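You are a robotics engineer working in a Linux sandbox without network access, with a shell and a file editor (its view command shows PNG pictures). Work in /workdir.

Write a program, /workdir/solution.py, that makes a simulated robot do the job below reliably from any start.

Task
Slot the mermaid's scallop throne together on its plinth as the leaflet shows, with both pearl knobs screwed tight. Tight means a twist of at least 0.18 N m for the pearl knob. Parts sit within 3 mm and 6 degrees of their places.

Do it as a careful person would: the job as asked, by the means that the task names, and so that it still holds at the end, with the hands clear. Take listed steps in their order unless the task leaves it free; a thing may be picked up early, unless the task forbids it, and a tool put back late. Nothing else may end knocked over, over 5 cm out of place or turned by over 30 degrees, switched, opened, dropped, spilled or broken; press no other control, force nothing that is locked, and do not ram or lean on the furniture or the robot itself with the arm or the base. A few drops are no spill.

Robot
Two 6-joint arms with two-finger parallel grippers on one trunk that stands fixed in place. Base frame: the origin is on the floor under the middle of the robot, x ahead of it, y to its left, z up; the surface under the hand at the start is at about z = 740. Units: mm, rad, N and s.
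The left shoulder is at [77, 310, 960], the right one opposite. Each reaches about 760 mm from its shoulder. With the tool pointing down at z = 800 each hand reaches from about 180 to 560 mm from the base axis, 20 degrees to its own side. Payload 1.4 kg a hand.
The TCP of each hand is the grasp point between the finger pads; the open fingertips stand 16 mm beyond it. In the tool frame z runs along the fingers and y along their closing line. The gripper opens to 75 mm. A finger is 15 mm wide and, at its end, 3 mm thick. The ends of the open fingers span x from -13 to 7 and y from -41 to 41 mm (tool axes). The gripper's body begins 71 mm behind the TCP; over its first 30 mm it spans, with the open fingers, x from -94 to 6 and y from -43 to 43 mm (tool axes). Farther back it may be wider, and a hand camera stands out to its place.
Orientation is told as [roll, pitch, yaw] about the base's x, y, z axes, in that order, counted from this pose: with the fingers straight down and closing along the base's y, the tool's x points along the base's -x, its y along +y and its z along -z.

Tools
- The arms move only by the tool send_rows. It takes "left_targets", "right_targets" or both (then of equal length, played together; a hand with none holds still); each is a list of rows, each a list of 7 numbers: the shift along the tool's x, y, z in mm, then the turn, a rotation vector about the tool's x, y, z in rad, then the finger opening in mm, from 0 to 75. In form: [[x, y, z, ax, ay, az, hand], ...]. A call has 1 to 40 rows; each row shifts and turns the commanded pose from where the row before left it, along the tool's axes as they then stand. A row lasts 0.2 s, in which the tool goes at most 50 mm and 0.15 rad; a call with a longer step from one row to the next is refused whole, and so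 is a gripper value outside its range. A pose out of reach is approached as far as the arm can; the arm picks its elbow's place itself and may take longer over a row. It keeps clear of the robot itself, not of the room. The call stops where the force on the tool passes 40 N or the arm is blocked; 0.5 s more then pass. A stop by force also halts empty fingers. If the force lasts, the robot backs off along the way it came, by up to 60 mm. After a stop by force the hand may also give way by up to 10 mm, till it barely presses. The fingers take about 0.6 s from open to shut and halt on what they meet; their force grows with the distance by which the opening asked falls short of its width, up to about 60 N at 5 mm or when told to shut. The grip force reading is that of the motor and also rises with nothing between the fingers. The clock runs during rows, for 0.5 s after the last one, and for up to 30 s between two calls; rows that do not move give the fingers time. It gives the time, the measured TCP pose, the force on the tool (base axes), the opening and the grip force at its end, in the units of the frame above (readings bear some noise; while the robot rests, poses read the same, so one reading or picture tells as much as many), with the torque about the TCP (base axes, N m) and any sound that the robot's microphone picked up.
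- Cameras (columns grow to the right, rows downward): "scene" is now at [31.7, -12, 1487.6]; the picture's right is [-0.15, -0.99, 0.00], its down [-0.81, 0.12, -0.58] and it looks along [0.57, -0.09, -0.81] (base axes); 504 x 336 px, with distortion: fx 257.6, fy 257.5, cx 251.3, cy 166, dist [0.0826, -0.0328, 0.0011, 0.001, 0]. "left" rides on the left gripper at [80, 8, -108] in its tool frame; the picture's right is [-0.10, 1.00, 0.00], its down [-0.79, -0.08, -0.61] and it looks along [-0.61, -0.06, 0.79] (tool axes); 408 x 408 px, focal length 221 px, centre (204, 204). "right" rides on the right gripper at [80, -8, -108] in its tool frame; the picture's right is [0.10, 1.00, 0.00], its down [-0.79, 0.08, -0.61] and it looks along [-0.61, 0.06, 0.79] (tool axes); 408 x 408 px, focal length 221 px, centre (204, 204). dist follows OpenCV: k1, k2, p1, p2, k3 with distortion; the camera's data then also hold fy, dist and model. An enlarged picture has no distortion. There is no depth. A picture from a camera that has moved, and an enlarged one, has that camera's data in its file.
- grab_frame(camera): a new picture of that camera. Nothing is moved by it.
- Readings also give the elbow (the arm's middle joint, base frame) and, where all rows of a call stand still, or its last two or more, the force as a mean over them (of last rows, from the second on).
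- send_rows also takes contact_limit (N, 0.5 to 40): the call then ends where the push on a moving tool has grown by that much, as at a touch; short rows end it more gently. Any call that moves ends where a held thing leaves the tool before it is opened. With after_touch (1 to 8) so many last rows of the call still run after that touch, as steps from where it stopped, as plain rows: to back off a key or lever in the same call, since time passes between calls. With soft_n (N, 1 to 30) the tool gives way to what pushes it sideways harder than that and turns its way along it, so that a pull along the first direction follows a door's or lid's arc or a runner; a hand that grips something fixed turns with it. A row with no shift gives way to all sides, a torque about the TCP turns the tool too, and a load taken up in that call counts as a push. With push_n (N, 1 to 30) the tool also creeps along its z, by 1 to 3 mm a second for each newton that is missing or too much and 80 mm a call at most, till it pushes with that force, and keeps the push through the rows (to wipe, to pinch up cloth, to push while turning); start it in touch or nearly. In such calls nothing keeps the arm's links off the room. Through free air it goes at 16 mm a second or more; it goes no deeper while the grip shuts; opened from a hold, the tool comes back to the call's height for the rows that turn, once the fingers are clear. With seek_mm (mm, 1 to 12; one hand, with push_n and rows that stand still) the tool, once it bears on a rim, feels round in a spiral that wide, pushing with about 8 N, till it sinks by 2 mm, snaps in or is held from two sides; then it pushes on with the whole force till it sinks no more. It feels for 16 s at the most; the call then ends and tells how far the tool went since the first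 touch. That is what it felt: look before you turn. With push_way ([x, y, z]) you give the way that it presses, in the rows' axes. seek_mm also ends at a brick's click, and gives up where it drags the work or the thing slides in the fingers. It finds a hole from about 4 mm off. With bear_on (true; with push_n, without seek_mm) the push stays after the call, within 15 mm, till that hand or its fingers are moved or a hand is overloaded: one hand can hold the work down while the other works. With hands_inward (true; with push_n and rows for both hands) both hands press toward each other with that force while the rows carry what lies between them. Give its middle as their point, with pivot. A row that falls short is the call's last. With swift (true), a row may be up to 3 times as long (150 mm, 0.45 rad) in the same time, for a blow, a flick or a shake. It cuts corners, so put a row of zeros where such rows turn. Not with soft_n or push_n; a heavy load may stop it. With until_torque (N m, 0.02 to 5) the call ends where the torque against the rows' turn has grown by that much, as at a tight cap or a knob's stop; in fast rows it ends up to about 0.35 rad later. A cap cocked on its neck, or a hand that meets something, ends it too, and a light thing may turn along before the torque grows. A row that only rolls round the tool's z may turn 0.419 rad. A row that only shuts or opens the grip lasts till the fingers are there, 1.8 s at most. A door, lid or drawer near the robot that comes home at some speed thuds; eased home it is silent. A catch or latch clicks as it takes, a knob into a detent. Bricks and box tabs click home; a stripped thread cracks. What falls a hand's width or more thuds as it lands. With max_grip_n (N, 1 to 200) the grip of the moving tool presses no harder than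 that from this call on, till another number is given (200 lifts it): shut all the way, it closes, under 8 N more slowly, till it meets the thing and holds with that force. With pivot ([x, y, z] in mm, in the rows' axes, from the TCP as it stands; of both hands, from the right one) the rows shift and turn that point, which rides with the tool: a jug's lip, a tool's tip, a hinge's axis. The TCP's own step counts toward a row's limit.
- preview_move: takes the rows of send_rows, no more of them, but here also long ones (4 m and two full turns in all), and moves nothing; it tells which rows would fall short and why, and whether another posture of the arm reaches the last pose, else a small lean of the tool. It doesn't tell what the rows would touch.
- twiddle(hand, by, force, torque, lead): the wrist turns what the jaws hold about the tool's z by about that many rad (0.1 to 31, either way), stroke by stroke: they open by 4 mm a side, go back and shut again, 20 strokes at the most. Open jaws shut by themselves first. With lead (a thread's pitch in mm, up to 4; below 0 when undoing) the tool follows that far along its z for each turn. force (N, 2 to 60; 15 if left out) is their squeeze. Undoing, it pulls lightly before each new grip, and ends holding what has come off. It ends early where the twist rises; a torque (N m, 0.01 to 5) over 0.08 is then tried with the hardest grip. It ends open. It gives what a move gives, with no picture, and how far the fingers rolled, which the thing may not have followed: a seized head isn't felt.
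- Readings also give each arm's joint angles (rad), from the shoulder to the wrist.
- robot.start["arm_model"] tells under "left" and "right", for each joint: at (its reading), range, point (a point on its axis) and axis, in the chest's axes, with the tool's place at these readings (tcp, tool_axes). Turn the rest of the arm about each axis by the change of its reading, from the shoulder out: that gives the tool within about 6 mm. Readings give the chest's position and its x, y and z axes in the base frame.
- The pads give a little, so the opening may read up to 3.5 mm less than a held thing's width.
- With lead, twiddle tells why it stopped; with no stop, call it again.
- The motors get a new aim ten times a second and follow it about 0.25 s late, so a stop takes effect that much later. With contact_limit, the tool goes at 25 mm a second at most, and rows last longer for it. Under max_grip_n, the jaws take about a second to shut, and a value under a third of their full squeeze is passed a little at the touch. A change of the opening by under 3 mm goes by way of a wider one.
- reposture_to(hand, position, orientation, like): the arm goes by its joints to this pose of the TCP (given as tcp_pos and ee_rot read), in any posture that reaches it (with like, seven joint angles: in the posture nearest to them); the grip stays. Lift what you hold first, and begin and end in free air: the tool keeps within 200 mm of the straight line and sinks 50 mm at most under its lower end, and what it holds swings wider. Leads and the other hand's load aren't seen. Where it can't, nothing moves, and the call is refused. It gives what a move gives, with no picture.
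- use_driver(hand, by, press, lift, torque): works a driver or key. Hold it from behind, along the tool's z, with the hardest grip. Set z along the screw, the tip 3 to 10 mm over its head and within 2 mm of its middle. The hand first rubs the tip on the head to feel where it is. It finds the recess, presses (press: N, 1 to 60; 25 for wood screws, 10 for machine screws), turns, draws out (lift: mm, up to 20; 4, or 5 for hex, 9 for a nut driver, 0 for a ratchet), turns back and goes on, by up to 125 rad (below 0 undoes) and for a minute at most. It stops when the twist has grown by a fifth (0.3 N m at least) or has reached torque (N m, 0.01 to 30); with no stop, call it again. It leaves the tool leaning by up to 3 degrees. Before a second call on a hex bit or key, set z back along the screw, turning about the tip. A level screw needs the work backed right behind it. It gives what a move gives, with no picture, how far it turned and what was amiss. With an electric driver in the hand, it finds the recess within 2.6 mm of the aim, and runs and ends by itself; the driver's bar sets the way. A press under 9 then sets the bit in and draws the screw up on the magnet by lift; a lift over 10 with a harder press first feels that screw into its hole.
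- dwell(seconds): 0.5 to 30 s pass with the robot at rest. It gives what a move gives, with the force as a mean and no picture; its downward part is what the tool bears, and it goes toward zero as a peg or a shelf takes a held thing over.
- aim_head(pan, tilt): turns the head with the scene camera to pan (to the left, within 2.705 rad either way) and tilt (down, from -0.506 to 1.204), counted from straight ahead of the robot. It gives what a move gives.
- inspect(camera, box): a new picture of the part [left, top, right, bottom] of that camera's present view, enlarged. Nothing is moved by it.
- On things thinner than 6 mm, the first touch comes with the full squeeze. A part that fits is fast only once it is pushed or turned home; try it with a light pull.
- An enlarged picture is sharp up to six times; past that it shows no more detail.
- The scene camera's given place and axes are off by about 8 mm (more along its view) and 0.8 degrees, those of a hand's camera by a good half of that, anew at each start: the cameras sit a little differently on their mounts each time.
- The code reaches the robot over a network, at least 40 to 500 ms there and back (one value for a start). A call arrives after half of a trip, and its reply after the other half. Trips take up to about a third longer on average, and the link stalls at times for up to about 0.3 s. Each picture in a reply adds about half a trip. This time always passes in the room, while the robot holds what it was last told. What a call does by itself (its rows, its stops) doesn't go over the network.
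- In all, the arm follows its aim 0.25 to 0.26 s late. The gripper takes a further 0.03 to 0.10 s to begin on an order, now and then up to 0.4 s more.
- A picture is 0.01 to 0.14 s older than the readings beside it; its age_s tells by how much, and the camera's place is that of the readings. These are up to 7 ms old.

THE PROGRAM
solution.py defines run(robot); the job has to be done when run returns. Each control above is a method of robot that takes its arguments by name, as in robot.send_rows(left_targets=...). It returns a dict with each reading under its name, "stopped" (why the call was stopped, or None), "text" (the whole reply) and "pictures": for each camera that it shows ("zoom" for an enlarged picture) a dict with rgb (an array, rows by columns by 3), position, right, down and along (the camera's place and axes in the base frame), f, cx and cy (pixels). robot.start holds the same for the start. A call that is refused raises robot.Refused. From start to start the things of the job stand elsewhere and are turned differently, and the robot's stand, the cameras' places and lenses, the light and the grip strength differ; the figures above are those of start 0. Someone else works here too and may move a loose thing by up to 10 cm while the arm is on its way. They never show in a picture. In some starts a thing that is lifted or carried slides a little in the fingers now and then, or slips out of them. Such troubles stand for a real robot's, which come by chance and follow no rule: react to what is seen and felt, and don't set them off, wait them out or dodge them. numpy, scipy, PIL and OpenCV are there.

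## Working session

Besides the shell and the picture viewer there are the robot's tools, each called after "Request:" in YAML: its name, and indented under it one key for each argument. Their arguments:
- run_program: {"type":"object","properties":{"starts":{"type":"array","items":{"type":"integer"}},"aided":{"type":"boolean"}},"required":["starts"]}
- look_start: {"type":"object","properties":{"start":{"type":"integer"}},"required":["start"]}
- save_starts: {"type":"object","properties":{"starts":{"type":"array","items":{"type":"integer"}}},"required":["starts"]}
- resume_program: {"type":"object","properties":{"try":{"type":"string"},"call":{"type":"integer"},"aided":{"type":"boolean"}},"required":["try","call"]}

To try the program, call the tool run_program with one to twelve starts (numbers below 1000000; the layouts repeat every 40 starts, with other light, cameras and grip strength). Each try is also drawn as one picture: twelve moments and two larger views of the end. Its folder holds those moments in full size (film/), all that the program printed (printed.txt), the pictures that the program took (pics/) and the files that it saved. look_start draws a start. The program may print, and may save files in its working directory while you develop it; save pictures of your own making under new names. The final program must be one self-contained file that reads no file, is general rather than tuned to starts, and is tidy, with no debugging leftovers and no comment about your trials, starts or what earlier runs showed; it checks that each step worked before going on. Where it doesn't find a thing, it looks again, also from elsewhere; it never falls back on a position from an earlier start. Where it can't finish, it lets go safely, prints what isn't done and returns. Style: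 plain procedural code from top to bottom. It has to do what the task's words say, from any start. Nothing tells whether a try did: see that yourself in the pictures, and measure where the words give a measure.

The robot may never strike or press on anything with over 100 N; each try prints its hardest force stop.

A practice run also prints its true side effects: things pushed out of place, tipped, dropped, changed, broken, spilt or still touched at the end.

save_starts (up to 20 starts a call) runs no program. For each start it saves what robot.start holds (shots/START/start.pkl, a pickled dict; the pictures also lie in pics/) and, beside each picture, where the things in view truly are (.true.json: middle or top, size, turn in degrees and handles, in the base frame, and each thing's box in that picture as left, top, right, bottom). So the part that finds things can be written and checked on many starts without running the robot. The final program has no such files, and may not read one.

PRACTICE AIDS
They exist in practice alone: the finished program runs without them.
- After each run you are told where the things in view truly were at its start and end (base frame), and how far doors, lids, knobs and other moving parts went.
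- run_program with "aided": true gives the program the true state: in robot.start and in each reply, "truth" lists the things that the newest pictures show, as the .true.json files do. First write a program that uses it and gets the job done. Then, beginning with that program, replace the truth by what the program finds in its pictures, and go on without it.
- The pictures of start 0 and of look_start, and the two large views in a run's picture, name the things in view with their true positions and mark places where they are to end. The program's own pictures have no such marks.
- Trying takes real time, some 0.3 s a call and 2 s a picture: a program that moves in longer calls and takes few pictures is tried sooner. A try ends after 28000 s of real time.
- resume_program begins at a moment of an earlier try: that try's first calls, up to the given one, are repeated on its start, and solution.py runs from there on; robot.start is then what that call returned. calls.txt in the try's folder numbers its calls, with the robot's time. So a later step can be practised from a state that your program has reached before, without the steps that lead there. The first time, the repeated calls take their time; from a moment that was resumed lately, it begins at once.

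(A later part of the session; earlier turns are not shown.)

```bash
cd /workdir; cat src/d_arm.py src/e_world.py src/f_survey.py
```

```text
# ---------------------------------------------------------------- the arms' joints

SIDES = dict(left=-1, right=1)
LOWEST = np.array([-2.583, -1.536, .035, -1.536, .035, -2.059])
HIGHEST = np.array([3.019, 2.059, 3.054, 1.536, 3.107, 2.059])
STIFFNESS = np.array([80, 80, 80, 10, 10, 10])
UPPER_ARM, FOREARM = 264., np.hypot(245, 60)
FLANGE = frame(166.3, 0, -44, pitch=90)
DOWN = frame(pitch=180)


def shoulder(hand):
    return np.array([60., -300 * SIDES[hand], 960])


def links(hand, joints):
    """The poses of the six links and of the tool."""
    side, (a, b, c, d, e, f) = SIDES[hand], np.degrees(joints)
    poses = [frame(*shoulder(hand), yaw=side * a)]
    for step in (frame(20, pitch=b), frame(z=UPPER_ARM, pitch=c - 90), frame(245, 0, 60, pitch=d),
                 frame(74, yaw=side * (90 - e)), frame(roll=side * f), FLANGE):
        poses.append(poses[-1] @ step)
    return poses


def solve(hand, poses):
    """The joint angles for one or many poses of the tool, and how many mm the arm could still stretch."""
    side, wrist = SIDES[hand], poses @ inv(FLANGE)
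    x, y, z = np.moveaxis(wrist[..., :3, 3] - shoulder(hand), -1, 0)
    pan = np.arctan2(y, x)
    ahead = np.cos(pan)[..., None] * wrist[..., 0, :3] + np.sin(pan)[..., None] * wrist[..., 1, :3]
    aside = np.cos(pan)[..., None] * wrist[..., 1, :3] - np.sin(pan)[..., None] * wrist[..., 0, :3]
    pitch = np.arctan2(-wrist[..., 2, 0], ahead[..., 0])
    up = np.sin(pitch)[..., None] * ahead + np.cos(pitch)[..., None] * wrist[..., 2, :3]
    out, rise = np.hypot(x, y) - 20 - 74 * np.cos(pitch), z + 74 * np.sin(pitch)
    span = np.hypot(out, rise)
    bend = np.arccos(np.clip((span ** 2 - UPPER_ARM ** 2 - FOREARM ** 2) / (2 * UPPER_ARM * FOREARM), -1, 1))
    lift = np.arctan2(out, rise) - np.arctan2(FOREARM * np.sin(bend), UPPER_ARM + FOREARM * np.cos(bend))
    elbow = bend + np.arctan2(60, 245)
    joints = np.stack([side * pan, lift, elbow, pitch - lift - elbow + np.pi / 2,
                       np.pi / 2 - side * np.arcsin(aside[..., 0].clip(-1, 1)),
                       side * np.arctan2(up[..., 1], up[..., 2])], -1)
    return joints, UPPER_ARM + FOREARM - span


def leeway(hand, poses):
    """How far the poses are from the end of the arm's reach, in mm; a degree at a joint's limit counts 2 mm."""
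    joints, slack = solve(hand, poses)
    return np.minimum(slack, 2 * np.degrees(np.minimum(joints - LOWEST, HIGHEST - joints).min(-1)))


def jacobian(hand, joints):
    poses, side = links(hand, joints), SIDES[hand]
    axes = [pose[:3, k] * sign for pose, k, sign in zip(poses, (2, 1, 1, 1, 2, 0), (side, 1, 1, 1, -side, side))]
    return np.array([np.r_[np.cross(axis, poses[-1][:3, 3] - pose[:3, 3]), axis] for axis, pose in zip(axes, poses)]).T


def pointing(place, yaw=0., pitch=0.):
    """The tool's pose with the fingers down, raised forward by pitch and then turned by yaw."""
    return frame(*place, pitch=-pitch, yaw=yaw) @ DOWN


def nudged(pose, step):
    """A pose shifted, and turned about its own origin, in the base's axes."""
    return frame(*(pose[:3, 3] + step[:3])) @ from_step(np.r_[0, 0, 0, step[3:]]) @ frame(*-pose[:3, 3]) @ pose


def between(a, b):
    """The step that nudges pose a into pose b."""
    return np.r_[b[:3, 3] - a[:3, 3], to_step(b @ inv(a))[3:]]


# ---------------------------------------------------------------- what is known of the room
# Each thing has a kind of shape and a pose on its holder: another thing, a hand, or None for the room.

THINGS = {}
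ARMS = {}
ROBOT = {}


class Trouble(Exception):
    """A step did not work."""


def read_pose(hand):
    reply = ROBOT['reply']
    return frame(*reply[hand + '_tcp_pos'], *np.degrees(reply[hand + '_ee_rot'])) @ DOWN


def width(hand):
    return ROBOT['reply'][hand + '_gripper_width']


def error_likeness(a, b):
    """How the errors of the tool's pose in two postures go together."""
    (joints_a, jacobian_a), (joints_b, jacobian_b) = a, b
    near = np.exp(-((joints_a - joints_b) ** 2).sum() / 2)
    return (jacobian_a @ jacobian_b.T * (.03 ** 2 + .012 ** 2 * near)
            + np.diag([15, 15, 8, .01, .01, .02]) ** 2 + np.diag([5, 5, 3, .004, .004, .007]) ** 2 * near)


def arm_error(hand, pose):
    """The step from a pose as read to the true pose, learned from the hand camera's sightings."""
    sightings = ARMS[hand]['sightings']
    if not sightings:
        return np.zeros(6)
    joints = solve(hand, pose)[0]
    here = joints, jacobian(hand, joints)
    learned = np.hstack([error_likeness(here, posture) for posture, _ in sightings]) @ ARMS[hand]['weights']
    return learned + ARMS[hand]['rest'] * np.exp(-((joints - sightings[-1][0][0]) ** 2).sum() / .5)


def learn_error(hand, true_pose):
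    arm, read = ARMS[hand], read_pose(hand)
    joints = solve(hand, read)[0]
    arm['sightings'] = [old for old in arm['sightings'] if abs(old[0][0] - joints).max() > .08][-24:]
    arm['sightings'].append(((joints, jacobian(hand, joints)), between(read, true_pose)))
    postures, errors = zip(*arm['sightings'])
    noise = np.array([1.5, 1.5, 1, .005, .005, .006]) ** 2
    likeness = np.block([[error_likeness(a, b) for b in postures] for a in postures])
    arm['weights'] = np.linalg.solve(likeness + np.diag(np.tile(noise, len(errors))), np.concatenate(errors))
    arm['rest'] = noise * arm['weights'][-6:]


def tool_pose(hand):
    read = read_pose(hand)
    return nudged(read, arm_error(hand, read))


def as_read(hand, pose):
    """What the readings will say with the tool truly at this pose."""
    read = pose
    for _ in range(3):
        read = nudged(pose, -arm_error(hand, read))
    return read


def place(name):
    if name is None or name in SIDES:
        return tool_pose(name) if name else np.eye(4)
    return place(THINGS[name]['on']) @ THINGS[name]['pose']


def put(name, pose, on):
    THINGS[name].update(on=on, pose=inv(place(on)) @ pose)


def family(name):
    """A thing and all that rests on it."""
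    return [name] + [member for other, thing in THINGS.items() if thing['on'] == name for member in family(other)]


def form_of(name):
    return SHAPES[THINGS[name]['kind']]


def joined(parts):
    """One shape from pairs of shape and pose."""
    return dict(edges=np.vstack([moved_edges(pose, form['edges']) for form, pose in parts]),
                planes=[moved_planes(pose, planes) for form, pose in parts for planes in form['planes']],
                solids=[carry(pose, solid) for form, pose in parts for solid in form['solids']])


def whole(name):
    return joined([(form_of(member), inv(place(name)) @ place(member)) for member in family(name)])


def block(x0, x1, y0, y1, z0, z1):
    return layers(oblong((x0 + x1) / 2, (y0 + y1) / 2, x1 - x0, y1 - y0), z0, z1)


def wire(solids, step=8.):
    """A shape from solids alone, with points along their sides."""
    return shape([rounded(solid, step) for solid in solids], solids)


FINGER = wire([np.vstack([block(-7, 7, -.5, 3.5, 16, 16), block(-31, 7, -.5, 8.5, -12, -12)]),
               np.vstack([block(-31, 7, 0, 8.5, -12, -12), block(-72, 7, 1, 24, -49, -49), block(-95, 7, 2, 25, -66, -66)])])
PALM = wire([block(-95, 7, -47, 47, -105, -65), block(-85, -3, -40, 40, -250, -105), block(-10, 75, -14, 14, -135, -112),
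             block(66, 102, -24, 24, -134, -96)], 12.)
FOREARM_SHAPE = wire([block(-40, 330, -45, 45, -40, 105)], 30.)
DECK = wire([block(-100, 175, -400, 400, 790, 855)], 20.)
UPPER_ARM_SHAPE = wire([block(-45, 45, -45, 45, 0, 310)], 30.)


def gripper(opening):
    mirror = np.diag([1., -1, 1, 1])
    return joined([(PALM, np.eye(4)), (FINGER, frame(y=opening / 2)), (FINGER, mirror @ frame(y=opening / 2))])


@lru_cache
def claw(opening):
    """The gripper as it may bump into things, with the gap between its fingers filled."""
    return joined([(PALM, np.eye(4)),
                   (wire([np.vstack([carry(frame(y=opening / 2), solid) * (1, side, 1) for side in (-1, 1)])
                          for solid in FINGER['solids']]), np.eye(4))])


def arm_parts(hand):
    poses = links(hand, solve(hand, read_pose(hand))[0])
    return [(gripper(width(hand)), tool_pose(hand)), (UPPER_ARM_SHAPE, poses[1]), (FOREARM_SHAPE, poses[2])]


def blockers(skip=()):
    """The planes of all known solids but those of the things to skip."""
    parts = [(form_of(name), place(name)) for name in THINGS if name not in skip]
    parts += arm_parts('left') + arm_parts('right') + [(DECK, np.eye(4))]
    return [moved_planes(pose, planes) for form, pose in parts for planes in form['planes']]


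def obstacle(form, pose):
    points = carry(pose, np.vstack([form['edges'][::2, :3], *form['solids']]))
    return points, [moved_planes(pose, planes) for planes in form['planes']], points.min(0), points.max(0)


def obstacles(skip=()):
    return [obstacle(DECK, np.eye(4))] + [obstacle(form_of(name), place(name)) for name in THINGS if name not in skip]


def outside(points, solids):
    return min((planes[:, :3] @ points.T + planes[:, 3:]).max(0).min() for planes in solids)


def clearance(form, pose, room, most=40.):
    """How far a shape at a pose is from the obstacles, up to most mm."""
    points, planes, low, high = obstacle(form, pose)
    for other_points, other_planes, other_low, other_high in room:
        if (other_low < high + most).all() and (other_high > low - most).all():
            most = min(most, outside(points, other_planes), outside(other_points, planes))
    return most


def over_table(form, pose):
    return carry(pose, np.vstack(form['solids']))[:, 2].min() - TABLE


def reach(hand, poses):
    """The arm's leeway at many true poses that lie near each other."""
    poses = np.array(poses)
    error = arm_error(hand, poses.reshape(-1, 4, 4)[poses.size // 32])
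    read = from_step(np.r_[0, 0, 0, -error[3:]]) @ poses
    read[..., :3, 3] = poses[..., :3, 3] - error[:3]
    return leeway(hand, read)

# ---------------------------------------------------------------- finding the things with the head camera

BOARDS = ('plinth', 'seat', 'plate rack', 'rib rack')
MAP_FAR, MAP_LEFT, MAP_SCALE, MAP_SIZE = 780., 520., 1.5, (820, 440)
ON_TABLE = (30, 30, .001, .001, .001, 10)
NEAR_TABLE = (30, 30, 8, .8, .8, 10)
FREE = (30, 30, 30, 5, 5, 8)


def camera_pose(picture):
    pose = frame(*picture['position'])
    pose[:3, :3] = Rotation.from_matrix(np.c_[picture['right'], picture['down'], picture['along']]).as_matrix()
    return pose


def enlarged(camera, pose, lens, points, least):
    """A view by a camera at this pose of the part of its picture that holds the points."""
    size = np.array(lens['rgb'].shape[1::-1])
    pixels = project(dict(pose=pose, focal=lens['f'], centre=np.array([lens['cx'], lens['cy']])), points)[0].clip(0, size)
    half = size / 2 * np.clip((np.ptp(pixels, axis=0) / size).max(), least, .95)
    middle = ((pixels.min(0) + pixels.max(0)) / 2).clip(half, size - half)
    box = [int(round(value)) for value in (*(middle - half), *(middle + half))]
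    picture = ROBOT['controls'].inspect(camera=camera, box=box)['pictures']['zoom']
    return make_view(picture['rgb'], pose, picture['f'], picture['cx'], picture['cy'])


def head_view(points):
    return enlarged('scene', ROBOT['head'], ROBOT['lens'], points, 1 / 6)


def surround(name, margin):
    """The corners of a box round a thing and all that rests on it."""
    points = np.vstack(whole(name)['solids'])
    return carry(place(name), block(*np.c_[points.min(0) - margin, points.max(0) + margin].ravel()))


def table_map():
    """A view of the table from straight above the head, pieced together from enlarged pictures."""
    eye = ROBOT['head'][:3, 3]
    pose, focal = frame(*eye, roll=180, yaw=-90), (eye[2] - TABLE) / MAP_SCALE
    centre = np.array([MAP_LEFT - eye[1], MAP_FAR - eye[0]]) / MAP_SCALE
    image = np.zeros((*MAP_SIZE[::-1], 3), np.float32)
    for y in (-440, 280, -80):
        view = head_view(layers(oblong(430, y, 540, 420), TABLE))
        into, out_of = ([[f, 0, c[0]], [0, f, c[1]], [0, 0, 1]] for f, c in ((focal, centre), (view['focal'], view['centre'])))
        warp = into @ pose[:3, :3].T @ view['pose'][:3, :3] @ np.linalg.inv(out_of)
        cv2.warpPerspective(view['image'] / view['gain'], warp, MAP_SIZE, image, cv2.INTER_LINEAR, cv2.BORDER_TRANSPARENT)
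    return dict(image=image * (130 / float(np.percentile(image, 75))), pose=pose, focal=focal, centre=centre)


def map_point(chart, pixel, height):
    """The point at this height over the table that a pixel of the map shows."""
    ray = chart['pose'][:3, :3] @ np.r_[(np.array(pixel) - chart['centre']) / chart['focal'], 1]
    return chart['pose'][:3, 3] + ray * (TABLE + height - chart['pose'][2, 3]) / ray[2]


def covered(chart, names, margin=0):
    """The map's pixels that these things and the grippers hide."""
    mask = np.zeros(chart['image'].shape[:2], np.uint8)
    for form, pose in [(form_of(name), place(name)) for name in names] + [arm_parts(hand)[0] for hand in ARMS]:
        for solid in form['solids']:
            pixels, local = project(chart, carry(pose, solid))
            if local[:, 2].min() > 20:
                cv2.fillConvexPoly(mask, cv2.convexHull(pixels.round().astype(np.int32)), 1)
    return cv2.dilate(mask, np.ones((2 * margin + 1,) * 2)) > 0


def on_boards():
    return [member for name in BOARDS for member in family(name)]


def flat(pose):
    return frame(*pose[:2, 3], TABLE, yaw=heading(pose))


def bare_table(chart):
    """The map's pixels that show bare table: the smooth stretch of one tint next to the boards."""
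    image = cv2.GaussianBlur(chart['image'], (0, 0), 1) + 5
    boards = covered(chart, on_boards(), 2)
    beside = (cv2.dilate(boards.astype(np.uint8), np.ones((41, 41))) > 0) & ~boards
    tint, light = image / image.mean(2, keepdims=True), np.log(image.mean(2))
    slope = np.hypot(cv2.Sobel(light, -1, 1, 0), cv2.Sobel(light, -1, 0, 1)) / 8
    plain = (abs(tint - np.median(tint[beside], 0)).max(2) < .06) & (slope < .025) & ~boards
    plain = cv2.morphologyEx((plain & (light > np.median(light[beside]) - .6)).astype(np.uint8), cv2.MORPH_OPEN, np.ones((5, 5)))
    count, labels = cv2.connectedComponents(plain, connectivity=4)
    return np.isin(labels, 1 + np.nonzero(np.bincount(labels[beside], minlength=count)[1:] > 300)[0])


def board_on_map(chart, name):
    """The best match of a board's outline and holes anywhere on the map."""
    base, form = form_of(name), whole(name)
    turns = (0,) if name == 'seat' else (0, 180)
    trials = []
    for y in (-420, -80, 260):
        for yaw in range(0, 360 // len(turns), 5):
            pose = frame(430, y, TABLE, yaw=yaw)
            edges = seen_edges(chart, base, pose, [])
            trials.append((edges[edges[:, 2] < 25], pose))
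    fits = [locate([chart], form, flat(pose) @ frame(yaw=turn), NEAR_TABLE, [[]])
            for pose in sweep(chart, trials, 180, 3, 8) for turn in turns]
    fits = sorted(fits, key=lambda fit: -fit[1][0])[:4]
    fits = [locate([chart], form, flat(pose), NEAR_TABLE, [[]], 18, (-4, -2, 0, 2, 4))
            for pose, _, _ in fits]
    return max(fits, key=lambda fit: fit[1][0])


def cushion_on_map(chart):
    """The largest patch of deep red, if it's about the cushion's size."""
    red, green, blue = np.moveaxis(cv2.GaussianBlur(chart['image'], (0, 0), 1) + 3, 2, 0)
    mask = (red > 2.1 * green) & (blue > .85 * green) & (blue < .75 * red) & ~covered(chart, family('rib rack')[1:])
    patches = cv2.findContours(cv2.morphologyEx(mask.astype(np.uint8), cv2.MORPH_OPEN, np.ones((5, 5))),
                               cv2.RETR_EXTERNAL, cv2.CHAIN_APPROX_NONE)[0]
    patch = max(patches, key=cv2.contourArea, default=None)
    if patch is None or not 2800 < cv2.contourArea(patch) * MAP_SCALE ** 2 < 7000:
        return None
    moments = cv2.moments(patch)
    middle = map_point(chart, (moments['m10'] / moments['m00'], moments['m01'] / moments['m00']), 9)
    yaw = -90 - np.degrees(np.arctan2(2 * moments['mu11'], moments['mu20'] - moments['mu02'])) / 2
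    return frame(*middle[:2], TABLE, yaw=yaw)


def knobs_on_map(chart):
    """Pale domes of a knob's size that stand on the table and fall off to all sides, the clearest first."""
    image = cv2.GaussianBlur(chart['image'], (0, 0), 1) + 5
    light, tint = np.log(image.mean(2)), image / image.mean(2, keepdims=True)
    bare, boards = bare_table(chart), covered(chart, on_boards())
    coloured = abs(tint - np.median(tint[bare], 0)).max(2) > .12
    glow = cv2.GaussianBlur(light, (0, 0), 5) - cv2.GaussianBlur(light, (0, 0), 9)
    found = []
    for row, column in zip(*np.nonzero((glow == cv2.dilate(glow, np.ones((15, 15)))) & (glow > .005) & ~boards)):
        rings = np.array([ring(row, column, radius) for radius in (4, 7, 10, 12, 14, 22)]).round().astype(int)
        rings = tuple(rings.clip(0, np.array(bare.shape) - 1).transpose(2, 0, 1))
        fall = light[rings][0] - light[rings][2:5].min(0)
        beside = light[rings][5][bare[rings][5]]
        if (len(beside) > 3 and (bare | boards)[rings][5].mean() > .45 and (coloured & ~boards)[rings][:4].mean() < .08
                and light[rings][0].mean() > np.median(beside) - .06):
            found.append((np.percentile(fall, 15), frame(*map_point(chart, (column, row), 16)[:2], TABLE)))
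    return [pose for fall, pose in sorted(found, key=lambda knob: -knob[0]) if fall > .05]


def note_clutter(chart):
    """Notes the table's outline, and whatever else stands on it as things to keep clear of."""
    known = covered(chart, THINGS, 8)
    free = cv2.morphologyEx((bare_table(chart) | known).astype(np.uint8), cv2.MORPH_CLOSE, np.ones((9, 9)))
    hull = cv2.convexHull(cv2.findNonZero(bare_table(chart).astype(np.uint8)))
    ROBOT['table'] = ConvexHull([map_point(chart, pixel, 0)[:2] for pixel in hull[:, 0]]).equations
    inside = cv2.erode(cv2.fillConvexPoly(np.zeros_like(free), hull, 1), np.ones((13, 13)))
    rest = cv2.morphologyEx(inside & (1 - free), cv2.MORPH_OPEN, np.ones((11, 11)))
    for number, patch in enumerate(cv2.findContours(rest, cv2.RETR_EXTERNAL, cv2.CHAIN_APPROX_SIMPLE)[0]):
        outline = [map_point(chart, pixel, 0)[:2] for pixel in cv2.approxPolyDP(cv2.convexHull(patch), 3, True)[:, 0]]
        if len(outline) > 2:
            tall = np.ptp(outline, axis=0)[1] > 250
            SHAPES[f'clutter {number}'] = wire([layers(outline, 0, 260 if tall else 35)], 15.)
            THINGS[f'clutter {number}'] = dict(kind=f'clutter {number}', on=None, pose=frame(z=TABLE))


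def level_head():
    """Corrects the head camera's height and tilt, so that the boards that it has found lie flat on the table."""
    rows, misses = [], []
    for pose in map(place, BOARDS):
        rows += [np.r_[1, pose[0, 3] - 430, pose[1, 3]] / 1.5, (0, 125, 0), (0, 0, 125)]
        misses += [(pose[2, 3] - TABLE) / 1.5, -125 * pose[0, 2], -125 * pose[1, 2]]
    rise, slope_x, slope_y = np.linalg.lstsq(np.array(rows), misses, rcond=None)[0]
    correction = frame(430, 0, TABLE) @ from_step(np.r_[0, 0, -rise, -slope_y, slope_x, 0]) @ frame(-430, 0, -TABLE)
    ROBOT['head'] = correction @ ROBOT['head']
    for name in BOARDS:
        put(name, flat(correction @ place(name)), None)
    return correction
```

```bash
cd /workdir; cat src/g_motion.py src/h_sight.py src/i_plan.py; cat x1.py x2.py
```

```text
# ---------------------------------------------------------------- moving the arms
# An arm's aim is the pose, as read, that it was last told to take.

UP = np.array([0, 0, 1.])


def act(control, **arguments):
    ROBOT['reply'] = getattr(ROBOT['controls'], control)(**arguments)
    return ROBOT['reply']


def line(a, b, stride, least=1):
    """Poses from a to b, at most stride mm apart."""
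    step = between(a, b)
    count = max(least, int(max(np.linalg.norm(step[:3]) / stride, np.linalg.norm(step[3:]) / .1)) + 1)
    return [nudged(a, step * (k + 1) / count) for k in range(count)]


def play(hand, aims, **options):
    """Leads an arm's aim through these poses, one a row; tells whether it ran to the end."""
    arm = ARMS[hand]
    rows = [[*to_step(inv(a) @ b).tolist(), float(arm['opening'])] for a, b in zip([arm['aim']] + aims, aims)]
    for first in range(0, len(rows), 40):
        if act('send_rows', **{hand + '_targets': rows[first:first + 40]}, **options)['stopped']:
            arm['aim'] = read_pose(hand)
            return False
    arm['aim'] = aims[-1]
    return True


def grip(hand, opening):
    ARMS[hand]['opening'] = opening
    play(hand, [ARMS[hand]['aim']] * 2)


def lag(hand):
    """The step from the tool to its aim, which in free air is the joints' sag and friction."""
    return between(read_pose(hand), ARMS[hand]['aim'])


def glide(hand, pose, stride=15.):
    """Moves the tool straight to a true pose, with the lag that it has."""
    return play(hand, line(ARMS[hand]['aim'], nudged(as_read(hand, pose), lag(hand)), stride))


def shift(hand, step, stride=15.):
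    """Moves the aim by a step in the base's axes."""
    aim = ARMS[hand]['aim']
    return play(hand, line(aim, nudged(aim, np.r_[step, np.zeros(6 - len(step))]), stride))


def settle(hand, pose, within=1.5, tries=3):
    """Makes up for the joints' sag and friction till the tool rests at a true pose."""
    for _ in range(tries):
        miss = between(tool_pose(hand), pose)
        if np.linalg.norm(miss * (1, 1, .6, 50, 50, 50)) < within:
            break
        shift(hand, .8 * miss)


def relax(hand):
    """Takes the load off the joints."""
    play(hand, line(ARMS[hand]['aim'], read_pose(hand), 15))


def pressing(hand, aim, force, point):
    """The aim that makes the soft joints press with this force (N) at a point, while the tool stays where it is."""
    joints = solve(hand, aim)[0]
    wrench = np.r_[force, np.cross(point - aim[:3, 3], force)] / 1000
    return links(hand, joints + jacobian(hand, joints).T @ wrench / STIFFNESS)[-1]


def swing(hand, start, end, arc):
    """Poses by the joints from start to end, the shoulder raised by arc rad on the way."""
    a, b = solve(hand, np.array([start, end]))[0]
    count = 3
    while True:
        times = np.linspace(0, 1, count + 1)
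        eased = times - .8 * np.sin(2 * np.pi * times) / (2 * np.pi)
        joints = a + np.outer(eased, b - a) + np.outer(np.sin(np.pi * times), arc * np.array([0, -1, -.3, .7, 0, 0]))
        poses = [start] + [links(hand, angles)[-1] for angles in joints[1:-1].clip(LOWEST + .02, HIGHEST - .02)] + [end]
        longest = (np.max([gap(*pair) for pair in zip(poses, poses[1:])], 0) / (48, 8.3)).max()
        if longest < 1:
            return poses[1:]
        count = int(count * longest) + 1


def outward(hand, point):
    ray = (point - shoulder(hand)) * (1, 1, 0)
    return ray / np.linalg.norm(ray)


def load(hand):
    """The shape of the gripper and what it holds."""
    return joined([(claw(round(max(width(hand), ARMS[hand]['opening']))), np.eye(4))]
                  + [(form_of(name), THINGS[name]['pose']) for name in family(hand)[1:]])


def travel(hand, pose):
    """Takes the tool to a true pose by the shortest way that is clear."""
    form, room, ends = load(hand), obstacles(family(hand)), (ARMS[hand]['aim'], as_read(hand, pose))

    def room_at(aim):
        true = nudged(aim, arm_error(hand, aim))
        return min(clearance(form, true, room), over_table(form, true))

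    exits = []
    for end in ends:
        least, across = min(room_at(end) - 2, 12), np.cross(outward(hand, end[:3, 3]), UP)
        ways = [(0, [], end)]
        for rise in (40, 80, 120):
            for lean in (0, .15, .3):
                top = nudged(end, np.r_[rise * UP, lean * across])
                way = line(end, top, 20)
                if leeway(hand, np.array(way)).min() > 5 and min(map(room_at, way)) > least:
                    ways.append((rise, way, top))
                    break
        exits.append(ways)
    best = None
    choices = sorted(product(*exits, (0, .15, .3, .5)), key=lambda choice: choice[0][0] + choice[1][0] + 400 * choice[2])
    for (_, way_out, start), (_, way_in, end), arc in choices:
        middle, spare = swing(hand, start, end, arc), 0.
        floors = [(aim, room_at(aim) - 2) for aim in (start, end)]
        for aim in middle[:-1]:
            spare = min(spare, room_at(aim) - min(30, *[floor + .25 * gap(aim, near)[0] for near, floor in floors]))
            if best and spare <= best[0]:
                break
        else:
            best = spare, way_out + middle + way_in[-2::-1] + [ends[1]] * bool(way_in)
            if spare == 0:
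                break
    if best[0] < -22 or leeway(hand, ends[1]) < 0:
        raise Trouble(f'the {hand} arm has no clear way')
    if not play(hand, best[1]):
        raise Trouble(f'the {hand} arm was stopped on its way')


def park(hand):
    """Takes an arm out of the way and out of the head camera's sight."""
    pose = pointing((260, -390 * SIDES[hand], 1130), 0, 35)
    if gap(tool_pose(hand), pose)[0] > 60:
        travel(hand, pose)


def other(hand):
    return 'left' if hand == 'right' else 'right'


# ---------------------------------------------------------------- looking with the hands' cameras

FINGER_OUTLINE = ((-43.3, 39.3, -29.5), (-29.4, 38.6, -12.8), (-17.3, 37.8, .7), (-5.2, 37.8, 14.5), (1.7, 37.7, 14.4),
                  (5.5, 38.4, 15.8), (6, 40.6, 14.1), (5.7, 43, 1.8), (5.9, 45.3, -11.7), (6.3, 47.3, -17.7),
                  (6.3, 53.2, -31.5), (6.5, 60, -48.4))


def camera_mount(hand, picture):
    """Where a hand's camera sits on the tool, from its picture of the open fingers."""
    side = SIDES[hand]
    nominal = frame(79.6, -7.9 * side, -107.9, -37.75, 0, 90 - 5.6 * side)
    outlines = np.array(FINGER_OUTLINE[::-1]), np.array(FINGER_OUTLINE) * (1, -1, 1)
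    edges = [edge(a, b, (1, 0, 0), (1, 0, 0), RIM, np.linalg.norm(a - b) / 4) for points in outlines
             for a, b in zip(points, points[1:])]
    view = make_view(picture['rgb'], nominal, picture['f'], picture['cx'], picture['cy'])
    pose, shares, _ = locate([view], dict(edges=np.vstack(edges), planes=[]), np.eye(4), (8, 8, 8, .5, .5, .5), [[]],
                             12, (0,), (-12, -6, 0, 6, 12))
    return inv(pose) @ nominal, shares[0]


def hand_view(hand, points, least=.3):
    return enlarged(hand, tool_pose(hand) @ ARMS[hand]['mount'], ARMS[hand]['lens'], points, least)


def sight(hand, name, points=None):
    """Finds a board with the hand's camera and learns from it where the hand truly is; returns the view."""
    fresh = not ARMS[hand]['sightings']
    view = hand_view(hand, surround(name, 40 if fresh else 10) if points is None else points)
    hiding = [blockers(family(name))]
    pose, shares, spread = locate([view], whole(name), place(name), FREE, hiding,
                                  *((50, (-8, -4, 0, 4, 8), (-25, -12, 0, 12, 25)) if fresh else (14, (-3, 0, 3), (-6, 0, 6))))
    pose, shares, spread = locate([view], whole(name), pose, FREE, hiding)
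    view['pose'] = place(name) @ inv(pose) @ view['pose']
    learn_error(hand, view['pose'] @ inv(ARMS[hand]['mount']))
    return view


def slides(reach, turn):
    """The ways in which a thing may have slid between the pads, in the tool's axes."""
    steps = np.linspace(-reach, reach, 2 * int(reach) + 1)
    return np.array([frame(x, 0, z, pitch=pitch) for x in steps for z in steps for pitch in np.linspace(-turn, turn, 2 * int(turn / 1.5) + 1)])


SLIDES = slides(8, 12)


def in_hand(hand, name, views):
    """Measures how a thing lies in the fingers; returns the share of its edges that each view bears out."""
    tool, hiding = tool_pose(hand), blockers([name])
    form = joined([(form_of(name), THINGS[name]['pose'])])
    edge_sets = [seen_edges(view, form, tool, hiding) for view in views]
    counts = [len(edges) for edges in edge_sets]
    votes = sum(support(view, edges, tool @ SLIDES) for view, edges in zip(views, edge_sets))
    pose, shares, _ = refine(views, edge_sets, tool, tool, (.7, .5, .7, .5, .7, .5))
    slid = tool @ SLIDES[votes.argmax()]
    other, other_shares, _ = refine(views, edge_sets, slid, slid, (1.5, .5, 1.5, .5, 1.5, .5))
    if (other_shares - shares) @ counts > .03 * sum(counts):
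        pose, shares = other, other_shares
    put(name, pose @ THINGS[name]['pose'], hand)
    return shares


# ---------------------------------------------------------------- how things are held and where they go

PAD = 8.
RIBS = (('purple 1', 3), ('purple 2', -3), ('orange 1', 2), ('orange 2', -2), ('yellow 1', 1), ('yellow 2', -1), ('pink 1', 0))
IN_PLATE_RACK = {name: frame(0, y, 8) for name, y in zip(('rail 1', 'rail 2', 'panel 1', 'panel 2'), ROWS)}
IN_RIB_RACK = {name: frame(x, y, 22.3, pitch=2 * (name != 'pink 1')) for name, x, y in (
    ('purple 1', -75, -63), ('orange 1', -75, -21), ('pink 1', -75, 21), ('orange 2', -75, 63),
    ('yellow 1', 25, -63), ('purple 2', 25, 21), ('yellow 2', 25, 63))}
KNOBS = ('knob 1', 'knob 2')

# The places on the plinth; a part fits each of its places in any of the ways listed.
PLACES = {'panel 1': [frame(-45, 0, 10, yaw=yaw) for yaw in (90, -90)],
          'panel 2': [frame(45, 0, 10, yaw=yaw) for yaw in (90, -90)],
          'rail 1': [frame(0, 28, 50, yaw=yaw) for yaw in (0, 180)],
          'rail 2': [frame(0, -28, 50, yaw=yaw) for yaw in (0, 180)],
          'seat': [frame(z=80)],
          'cushion': [frame(0, -8, 87, yaw=yaw) for yaw in (0, 180)],
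          **{name: [frame(*post, 87, yaw=yaw) for yaw in range(0, 360, 20)] for name, post in zip(KNOBS, POSTS)},
          **{name: [frame(21 * k, 40, 103, yaw=yaw) for yaw, fits in ((0, k >= 0), (180, k <= 0)) if fits] for name, k in RIBS}}


def pinches(x, y, z, tilts, yaws=(0, 180)):
    """Poses of the tool with the middle of its pads at a point."""
    return [frame(x, y, z, pitch=tilt, yaw=yaw) @ DOWN @ frame(z=-PAD) for tilt in tilts for yaw in yaws]


def tilt_of(pose):
    return np.degrees(np.arccos(np.clip(-np.array(pose)[..., 2, 2], -1, 1)))


GRIPS = dict(panel=pinches(0, 0, 59, range(-30, 31, 10)), rail=pinches(0, 0, 21, range(-30, 31, 10)),
             seat=pinches(0, 40, 18, range(-20, 21, 10)), knob=pinches(0, 0, 11.5, (0,), range(0, 360, 15)),
             cushion=pinches(0, 0, 11, (0, -15)),
             **{colour: pinches(x + 2 * np.sin(np.radians(lean)), 0, z + 2, range(-35, 36, 5))
                for colour, (x, z, _, _, lean) in HEADS.items()})
FAR_GRIPS = dict(knob=GRIPS['knob'] + pinches(0, 0, 13, (-15, -25, -35), range(0, 360, 15)),
                 cushion=[grip for x in (0, -22, 22) for grip in pinches(x, 0, 12, (0, -15, -25, -32, -40))])
POST_GRIPS = pinches(*POSTS[0], 56, (0, -15, -25, -35), range(0, 360, 15))
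RACK_GRIPS = [IN_RIB_RACK['yellow 1'] @ grip for grip in pinches(11, 0, 40, (-15, 0, 15))]
THICKNESS = dict(seat=22, knob=26, cushion=54)
OPENINGS = dict(seat=44, knob=48, cushion=75)


def kind_of(name):
    return THINGS[name]['kind']


def open_for(name):
    return OPENINGS.get(kind_of(name), 20)


def jaws_room(pose, opening, room):
    """How clear the gripper is at a pose and on its way down to it."""
    form = claw(round(opening))
    return min(over_table(form, pose) + 3, *[clearance(form, frame(z=rise) @ pose, room, 8.) for rise in (0, 20, 45)])


def best_grip(name, hands, grips, goals=(), start=None, room=None):
    """The merit, hand, grip and goal that give the most reach and room at a thing's place and at one of its goals."""
    start, room = place(name) if start is None else start, room or obstacles([name])
    grips, options = np.array(grips), []
    for hand in hands:
        near = reach(hand, frame(z=20) @ start @ grips)
        for goal in list(goals) or [None]:
            far = near if goal is None else np.minimum(near, reach(hand, frame(z=30) @ goal @ grips))
            options += [(min(spare, 35) + .02 * spare - .25 * tilt_of(grip), hand, grip, goal)
                        for spare, grip in zip(far, grips) if spare > 6]
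    best = None
    for merit, hand, grip, goal in sorted(options, key=lambda option: -option[0]):
        if best and merit < best[0]:
            break
        gaps = [jaws_room(start @ grip, open_for(name), room)]
        if goal is not None and gaps[0] > 1:
            gaps.append(jaws_room(goal @ grip, THICKNESS.get(kind_of(name), 6) + 6, room))
        merit -= 3 * sum(6 - min(room_left, 6) for room_left in gaps)
        if min(gaps) > 1 and (not best or merit > best[0]):
            best = merit, hand, grip, goal
    return best


# ---------------------------------------------------------------- where to build

def footprint(name, poses):
    """Points round the foot of a thing at each of the poses."""
    edges = form_of(name)['edges']
    points = edges[edges[:, 2] < .1][::2, :3]
    return points @ np.swapaxes(np.array(poses)[..., :2, :3], -1, -2) + np.array(poses)[..., None, :2, 3]


def beyond_table(points):
    return (points @ ROBOT['table'][:, :2].T + ROBOT['table'][:, 2]).max((-1, -2))


def slide_path(start, goal, handle, count):
    """A board's poses as its handle goes straight from start to goal."""
    a, b, turn = carry(start, handle), carry(goal, handle), wrap(heading(goal) - heading(start))
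    return [frame(*a + (b - a) * share, yaw=heading(start) + turn * share ** 1.5) @ frame(*-handle)
            for share in np.arange(1, count + 1) / count]


def path_is_clear(name, goal, handle, room):
    least = min(clearance(form_of(name), place(name), room, 15.) - 6, 8)
    gaps = [clearance(form_of(name), pose, room, 15.) for pose in slide_path(place(name), goal, handle, 6)]
    return min(gaps) >= least and gaps[-1] > min(least + 8, 10)


def rack_options():
    """Places that the rib rack can be drawn to, its present one first."""
    start, room = place('rib rack'), obstacles(family('rib rack') + family('plinth') + ['cushion', *KNOBS])
    goals = [start @ frame(yaw=bearing) @ frame(y=-distance) @ frame(yaw=-bearing)
             for distance in range(30, 151, 15) for bearing in (-24, -12, 0, 12)]
    return [start] + [goal for goal in goals if beyond_table(footprint('rib rack', goal)) < 15
                      and path_is_clear('rib rack', goal, np.zeros(3), room)]


def ease(hand, poses, grips):
    """How comfortable each grip is on a thing at each of the poses."""
    spare = reach(hand, np.array(poses)[:, None] @ np.array(grips))
    return np.minimum(spare, 40) - .25 * tilt_of(grips)


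def merits(plinths, racks, names):
    """For each pair of places of the plinth and the rib rack, the comfort of the hardest step."""
    plinths, racks = np.array(plinths), np.array(racks)
    worst = np.full((len(plinths), len(racks)), 40.)
    for name in names:
        grips = [grip for grip in GRIPS[kind_of(name)] if tilt_of(grip) < 31]
        hands = ['left'] if name in IN_RIB_RACK else ['right'] if name in IN_PLATE_RACK or name == 'seat' else SIDES
        goals = PLACES[name][:1 if name in KNOBS else 2]
        by_hand = []
        for hand in hands:
            there = np.max([ease(hand, frame(z=30) @ plinths @ goal, grips) for goal in goals], 0)
            if name in IN_RIB_RACK:
                here = ease(hand, frame(z=20) @ racks @ IN_RIB_RACK[name], grips)
            else:
                here = ease(hand, [frame(z=20) @ place(name)], grips) + (99 if len(hands) > 1 else 10)
            by_hand.append(np.minimum(there[:, None], here[None]).max(2))
        worst = np.minimum(worst, np.max(by_hand, 0))
    return worst


def plan_places():
    """Where to draw the plinth and the rib rack, so that both arms reach all that they have to."""
    start, racks = place('plinth'), rack_options()
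    plinths = np.array([start] + [frame(x, y, TABLE, yaw=yaw) for x in range(290, 500, 12) for y in range(-130, 70, 12)
                                  for yaw in range(-100, -40, 10)])
    plinths = plinths[beyond_table(footprint('plinth', plinths)) < 12]
    score = merits(plinths, racks, PLACES)
    score -= np.array([.03 * gap(start, pose)[0] + .08 * gap(start, pose)[1] for pose in plinths])[:, None]
    score -= np.array([.05 * gap(racks[0], pose)[0] + 4 * (pose is not racks[0]) for pose in racks])
    corners = footprint('plinth', plinths)
    for k, rack in enumerate(racks):
        apart = (abs((corners - rack[:2, 3]) @ rack[:2, :2]) - (100, 80)).max(2).min(1)
        score[:, k] -= 2 * np.maximum(25 - apart, 0) + 99 * (apart < 10)
    room = obstacles(family('plinth') + ['cushion', *KNOBS])
    k=score.max(1).argmax();print('   top',plinths[k][:2,3],heading(plinths[k]),score.max(),[round(clearance(form_of('plinth'),p,room)) for p in [start]+slide_path(start,plinths[k],np.r_[POSTS[0],0],6)])
    for k in np.argsort(-score.max(1))[:300]:
        if path_is_clear('plinth', plinths[k], np.r_[POSTS[0], 0], room):
            return plinths[k], racks[score[k].argmax()]
    raise Trouble('there is no room to build')
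def stock():
    for n in('plinth','seat','rib rack','plate rack','cushion'):THINGS[n]=dict(kind=n,on=None,pose=frame(z=-500))
    for n,y in zip(('rail 1','rail 2','panel 1','panel 2'),ROWS):THINGS[n]=dict(kind=n[:-2],on='plate rack',pose=frame(0,y,8))
    for n,x,y in(('purple 1',-75,-63),('orange 1',-75,-21),('pink 1',-75,21),('orange 2',-75,63),('yellow 1',25,-63),('purple 2',25,21),('yellow 2',25,63)):
        THINGS[n]=dict(kind=n[:-2],on='rib rack',pose=frame(x,y,22.3,pitch=0 if 'pink' in n else 2))
def level_head():
    rows,vals=[],[]
    for n in BOARDS:
        P=place(n)
        rows+=[np.r_[1,P[0,3]-430,P[1,3]]/1.5,np.r_[0,1,0]/.008,np.r_[0,0,1]/.008]
        vals+=[(P[2,3]-TABLE)/1.5,-P[0,2]/.008,-P[1,2]/.008]
    dz,a,b=np.linalg.lstsq(np.array(rows),vals,rcond=None)[0]
    C=frame(430,0,TABLE)@from_step(np.r_[0,0,-dz,-b,a,0])@frame(-430,0,-TABLE)
    print('level',dz,np.degrees((a,b)))
    ROBOT['head']=C@ROBOT['head']
    for n in BOARDS:
        P=C@place(n);print(n,P[:3,3],heading(P),np.degrees(P[:2,2]));put(n,frame(*P[:2,3],TABLE,yaw=heading(P)),None)
def go(hand,pose,arc=0.):
    return play(hand,swing(hand,ARMS[hand]['aim'],as_read(hand,pose),arc))
def begin(robot):
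    ROBOT.update(controls=robot,reply=robot.start)
    for h in SIDES:
        m,sh=camera_mount(h,robot.start['pictures'][h]);print(h,sh)
        ARMS[h]=dict(aim=read_pose(h),opening=75,sightings=[],mount=m,lens=robot.start['pictures'][h])
        go(h,pointing((300,-330*SIDES[h],1120),0,35))
    act('aim_head',pan=-.15,tilt=1.)
    ROBOT['lens']=robot.grab_frame(camera='scene')['pictures']['scene'];ROBOT['head']=camera_pose(ROBOT['lens'])
    stock();chart=table_map()
    for n in BOARDS: put(n,board_on_map(chart,n)[0],None)
    level_head()
UP=lambda z:frame(z=z)
def gauge(h,name,target,pts):
    v2=head_view(pts)
    put(target,locate([v2],whole(target),place(target),ON_TABLE,[blockers(family(target))],5)[0],None)
    v1=sight(h,target,pts)
    hid=blockers([name])
    X=locate([v1,v2],form_of(name),place(name),(4,1,4,1,4,1),[hid,hid],5)[0]
    X=locate([v1,v2],form_of(name),X,(4,1,4,1,4,1),[hid,hid])[0]
    put(name,X,h)
def run(robot):
    begin(robot);QUIET[0]=False
    h='right';name='panel 1'
    G=frame(0,0,67)@DOWN
    if leeway(h,place(name)@frame(yaw=180)@G)>leeway(h,place(name)@G): G=frame(yaw=180)@G
    P=place(name)@G
    go(h,UP(90)@P);sight(h,'plate rack');print('err',arm_error(h,read_pose(h)))
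    ARMS[h]['opening']=30
    glide(h,UP(35)@P);sight(h,'plate rack');print('err',arm_error(h,read_pose(h)))
    glide(h,P,8);settle(h,P);print('at grasp',deg6(inv(P)@tool_pose(h)))
    grip(h,0);print(width(h),'closed',deg6(inv(P)@tool_pose(h)))
    put(name,place(name),h);THINGS[name]['pose']=inv(G)
    shift(h,(0,0,25),4);shift(h,(0,0,80))
    S=max([place('plinth')@frame(45,0,20,yaw=y) for y in(90,-90)],key=lambda S:leeway(h,S@G))
    go(h,UP(30)@S@G,.2)
    sight(h,'plinth')
    for z in(25,8):
        glide(h,UP(z)@S@inv(THINGS[name]['pose']),6);settle(h,UP(z)@S@inv(THINGS[name]['pose']))
        gauge(h,name,'plinth',carry(S,block(-70,70,-50,50,-5,z+75)))
        print('z',z,'part',deg6(inv(S)@place(name)),'inhand',deg6(G@THINGS[name]['pose']))
    ROBOT['S']=S;dump('hover')
    truth('panel','plinth')
UP=lambda z:frame(z=z)
def gauge(h,name,target,pts):
    QUIET[0]=True
    v2=head_view(pts)
    put(target,locate([v2],whole(target),place(target),ON_TABLE,[blockers(family(target))],5)[0],None)
    v1=sight(h,target,pts)
    QUIET[0]=False
    in_hand(h,name,[v1,v2],target)
def run(robot):
    undump(robot,'/workdir/runs/013_start0/state_hover.pkl')
    h='right';name='panel 1';S=ROBOT['S'];ARMS[h]['aim']=read_pose(h)
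    G=frame(0,0,67)@DOWN
    if gap(inv(G),THINGS[name]['pose'])[1]>90: G=frame(yaw=180)@G
    THINGS[name]['pose']=inv(G)
    def say(t): print(t,ROBOT['reply']['time_s'],round(_tm.time()-_T0),deg6(inv(S)@place(name)),'F',ROBOT['reply'][h+'_wrist_force'])
    def look(): gauge(h,name,'plinth',carry(S,block(-70,70,-50,50,-5,85)));say('look')
    B=[np.zeros(6)]
    def A(P,f=(0,0,0)):
        a=nudged(as_read(h,P@inv(THINGS[name]['pose'])),B[0])
        return pressing(h,a,S[:3,:3]@f,P[:3,3])
    def to(P,stride=6,f=(0,0,0),turn=.1): play(h,line(ARMS[h]['aim'],A(P,f),stride,turn))
    def rebias(): B[0]=between(read_pose(h),ARMS[h]['aim'])
    def shake(): return [flexed(h,ARMS[h]['aim'],.022*r*np.cos(a),.016*r*np.sin(a)) for r,a in zip(np.linspace(1,0,10),np.arange(10)*np.pi/2)]
    to(S@frame(z=14));play(h,shake());look();rebias();to(S@frame(z=5));play(h,shake());look();rebias();print(B[0])
    offs=((1,1),(-1,-1),(1.2,-1.2),(-1.2,1.2))
    for dx,dy in offs:
        to(S@frame(dx,dy,16));to(S@frame(dx,dy,3));say(f'wiggle {dx} {dy}')
        rows=[]
        for k in range(40):
            r=max(0,3+k*.12-1.5);a=k*np.pi/3
            rows.append(flexed(h,A(S@frame(dx,dy,2-k*.15)),(.007+r/310)*np.cos(a),(.003+r/240)*np.sin(a)))
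        play(h,rows);say('  a');to(S@frame(dx,dy,-12),3);say('  b')
    for dx,dy in offs:
        sx=sy=1
        tilt=lambda x,y,z,k=1:S@frame(sx*45.4+x,sy*3.4+y,z)@frame(pitch=3*sx*k,roll=-8*sy*k)@frame(-45*sx,-3*sy)
        to(S@frame(dx,dy,16));to(tilt(dx-2.5,dy-2.5,16));to(tilt(dx-2.5,dy-2.5,4));rebias();to(tilt(dx-2.5,dy-2.5,2));say(f'tilt {dx} {dy}')
        to(tilt(dx-2.5,dy-2.5,-1),2,(0,0,-1.5));say('  down')
        to(tilt(dx,dy,-3),4,(0,2,-1.5));say('  y')
        to(tilt(dx,dy,-5,.8),4,(2,1.5,-1.5));say('  x')
        to(tilt(dx,dy,-8,0),4,(1,1,-2),.04);say('  straight')
        to(S@frame(dx,dy,-14),3,(0,0,-2));say('  home')
    look()
    truth('panel','plinth')
```

View /workdir/start0/pics/000_scene.png

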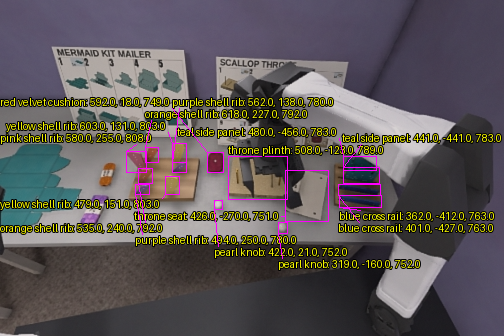

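```bash
cd /workdir; cat m15.py; cat m16.py; cat lay.py; ls runs shots; cat ov.py; ls runs/015*
```

```text
from m11 import *
C=pickle.load(open('charts.pkl','rb'));ims=[];W={}
for s,(v,B) in C.items():
    stock()
    for n in B: THINGS[n]['pose']=B[n]
    ROBOT['head']=frame();c=level_head();v['pose']=c@v['pose']
    L=lay.layout(s);t=time.time();K=knobs_on_map(v)
    off=(place('plinth')-L['plinth'])[:2,3]
    print(s,off,[min((((k-t)[:2,3]-off) for t in L['knobs']),key=np.linalg.norm) for k in K[:5]],time.time()-t)
    for i in(1,2):THINGS[f'knob {i}']=dict(kind='knob',on=None,pose=K[i-1])
    put('cushion',cushion_on_map(v),None)
    note_clutter(v)
    im=(v['image']*1.2).clip(0,255).astype(np.uint8)
    for n in THINGS:
        if 'clutter' in n:
            P=form_of(n)['solids'][0];u=project(v,carry(place(n),P[P[:,2]==0]))[0];cv2.polylines(im,[u.astype(np.int32)],True,(255,0,0) if P[:,2].max()>100 else (0,0,255),2)
    yy,xx=np.mgrid[:440,:820];P=np.stack([780-yy*1.5,520-xx*1.5,1+0*xx],-1);im[abs((P@ROBOT['table'].T).max(-1))<1.5]=(0,255,0)
    ims.append(im);W[s]=(dict(THINGS),dict(SHAPES),ROBOT['table'])
pickle.dump(W,open('worlds.pkl','wb'))
show(ims[:9],cols=3,width=1800)
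from dev import *
import dev,time,lay,m12
W=pickle.load(open('worlds.pkl','rb'))
def world(s):
    T,S,tb=W[s];THINGS.clear();THINGS.update({k:dict(v) for k,v in T.items()})
    for k in S:
        if 'clutter' in k: SHAPES[k]=wire(S[k]['solids'],15.)
    ROBOT['table']=tb
    for h in SIDES: ARMS[h]=dict(sightings=[],opening=75)
if __name__=='__main__':
  ims=[]
  for s in range(10):
    world(s);t=time.time();P,R=plan_places()
    print(s,P[:2,3],heading(P),'rack',R[:2,3]-place('rib rack')[:2,3],round(time.time()-t,1),[(n,round(merits([P],[R],[n])[0,0])) for n in PLACES if merits([P],[R],[n])[0,0]<30])
    L=dict(plinth=place('plinth'),seat=place('seat'),ribs=place('rib rack'),rack=place('plate rack'),cushion=place('cushion'),knobs=[place(k) for k in KNOBS])
    ims.append(m12.top(L,[('plinth',P,(255,0,0)),('rib rack',R,(0,0,255))],str(s)))
  show(ims,cols=4,width=2000)
from kin import *
import json
def layout(s):
    D={}
    for c in ('scene','right','left'):
        for t in json.load(open(f'/workdir/shots/{s}/pics/000_{c}.true.json'))['things']:
            L=D.setdefault(t['name'].split()[0] if 'rib' in t['name'] else t['name'].split()[-1],[])
            if not any(u['centre']==t['centre'] for u in L): L.append(t)
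    P=lambda t,o=(0,0,0):T(rz(np.radians(t['yaw'])),(*t['centre'][:2],740))@T(p=o)
    return dict(plinth=P(D['plinth'][0]),ribs=P(D['pink'][0],(75,-21,0)),seat=P(D['seat'][0]),cushion=P(D['cushion'][0]),rack=P(min(D['panel'],key=lambda t:t['centre'][0]),(0,-21,0)),knobs=[P(t) for t in D['knob']])
HEAD=dict(p=(0,93.2),y=(23.9,84.6),o=(35.7,64.1),u=(32.9,39.9))
runs:
002_start1
003_start0
004_start0
005_start0
006_start0
007_start0
008_start17
009_start0
010_start0
011_start0
012_start0
012_start1
012_start2
012_start3
012_start4
012_start5
012_start6
012_start7
012_start8
012_start9
013_start0
014_start0
015_start0

shots:
0
1
10
11
12
13
14
15
16
17
18
19
2
3
4
5
6
7
8
9
import sys,glob
from dev import *
r=glob.glob(f'/workdir/runs/{int(sys.argv[1]):03d}_*{sys.argv[2]}')[0] if sys.argv[2]!='-' else glob.glob(f'/workdir/runs/{int(sys.argv[1]):03d}_*')[0]
fs=[f for a in sys.argv[3:] for f in sorted(glob.glob(f'{r}/o{int(a):03d}_*.jpg'))]
show([np.array(Image.open(f)) for f in fs],cols=2 if len(fs)<=4 else 3)
calls.txt
film
film.png
ih001.pkl
ih002.pkl
ih003.pkl
o001_0.jpg
o001_1.jpg
o002_0.jpg
o002_1.jpg
o003_0.jpg
o003_1.jpg
pics
printed.txt
solution.py
```

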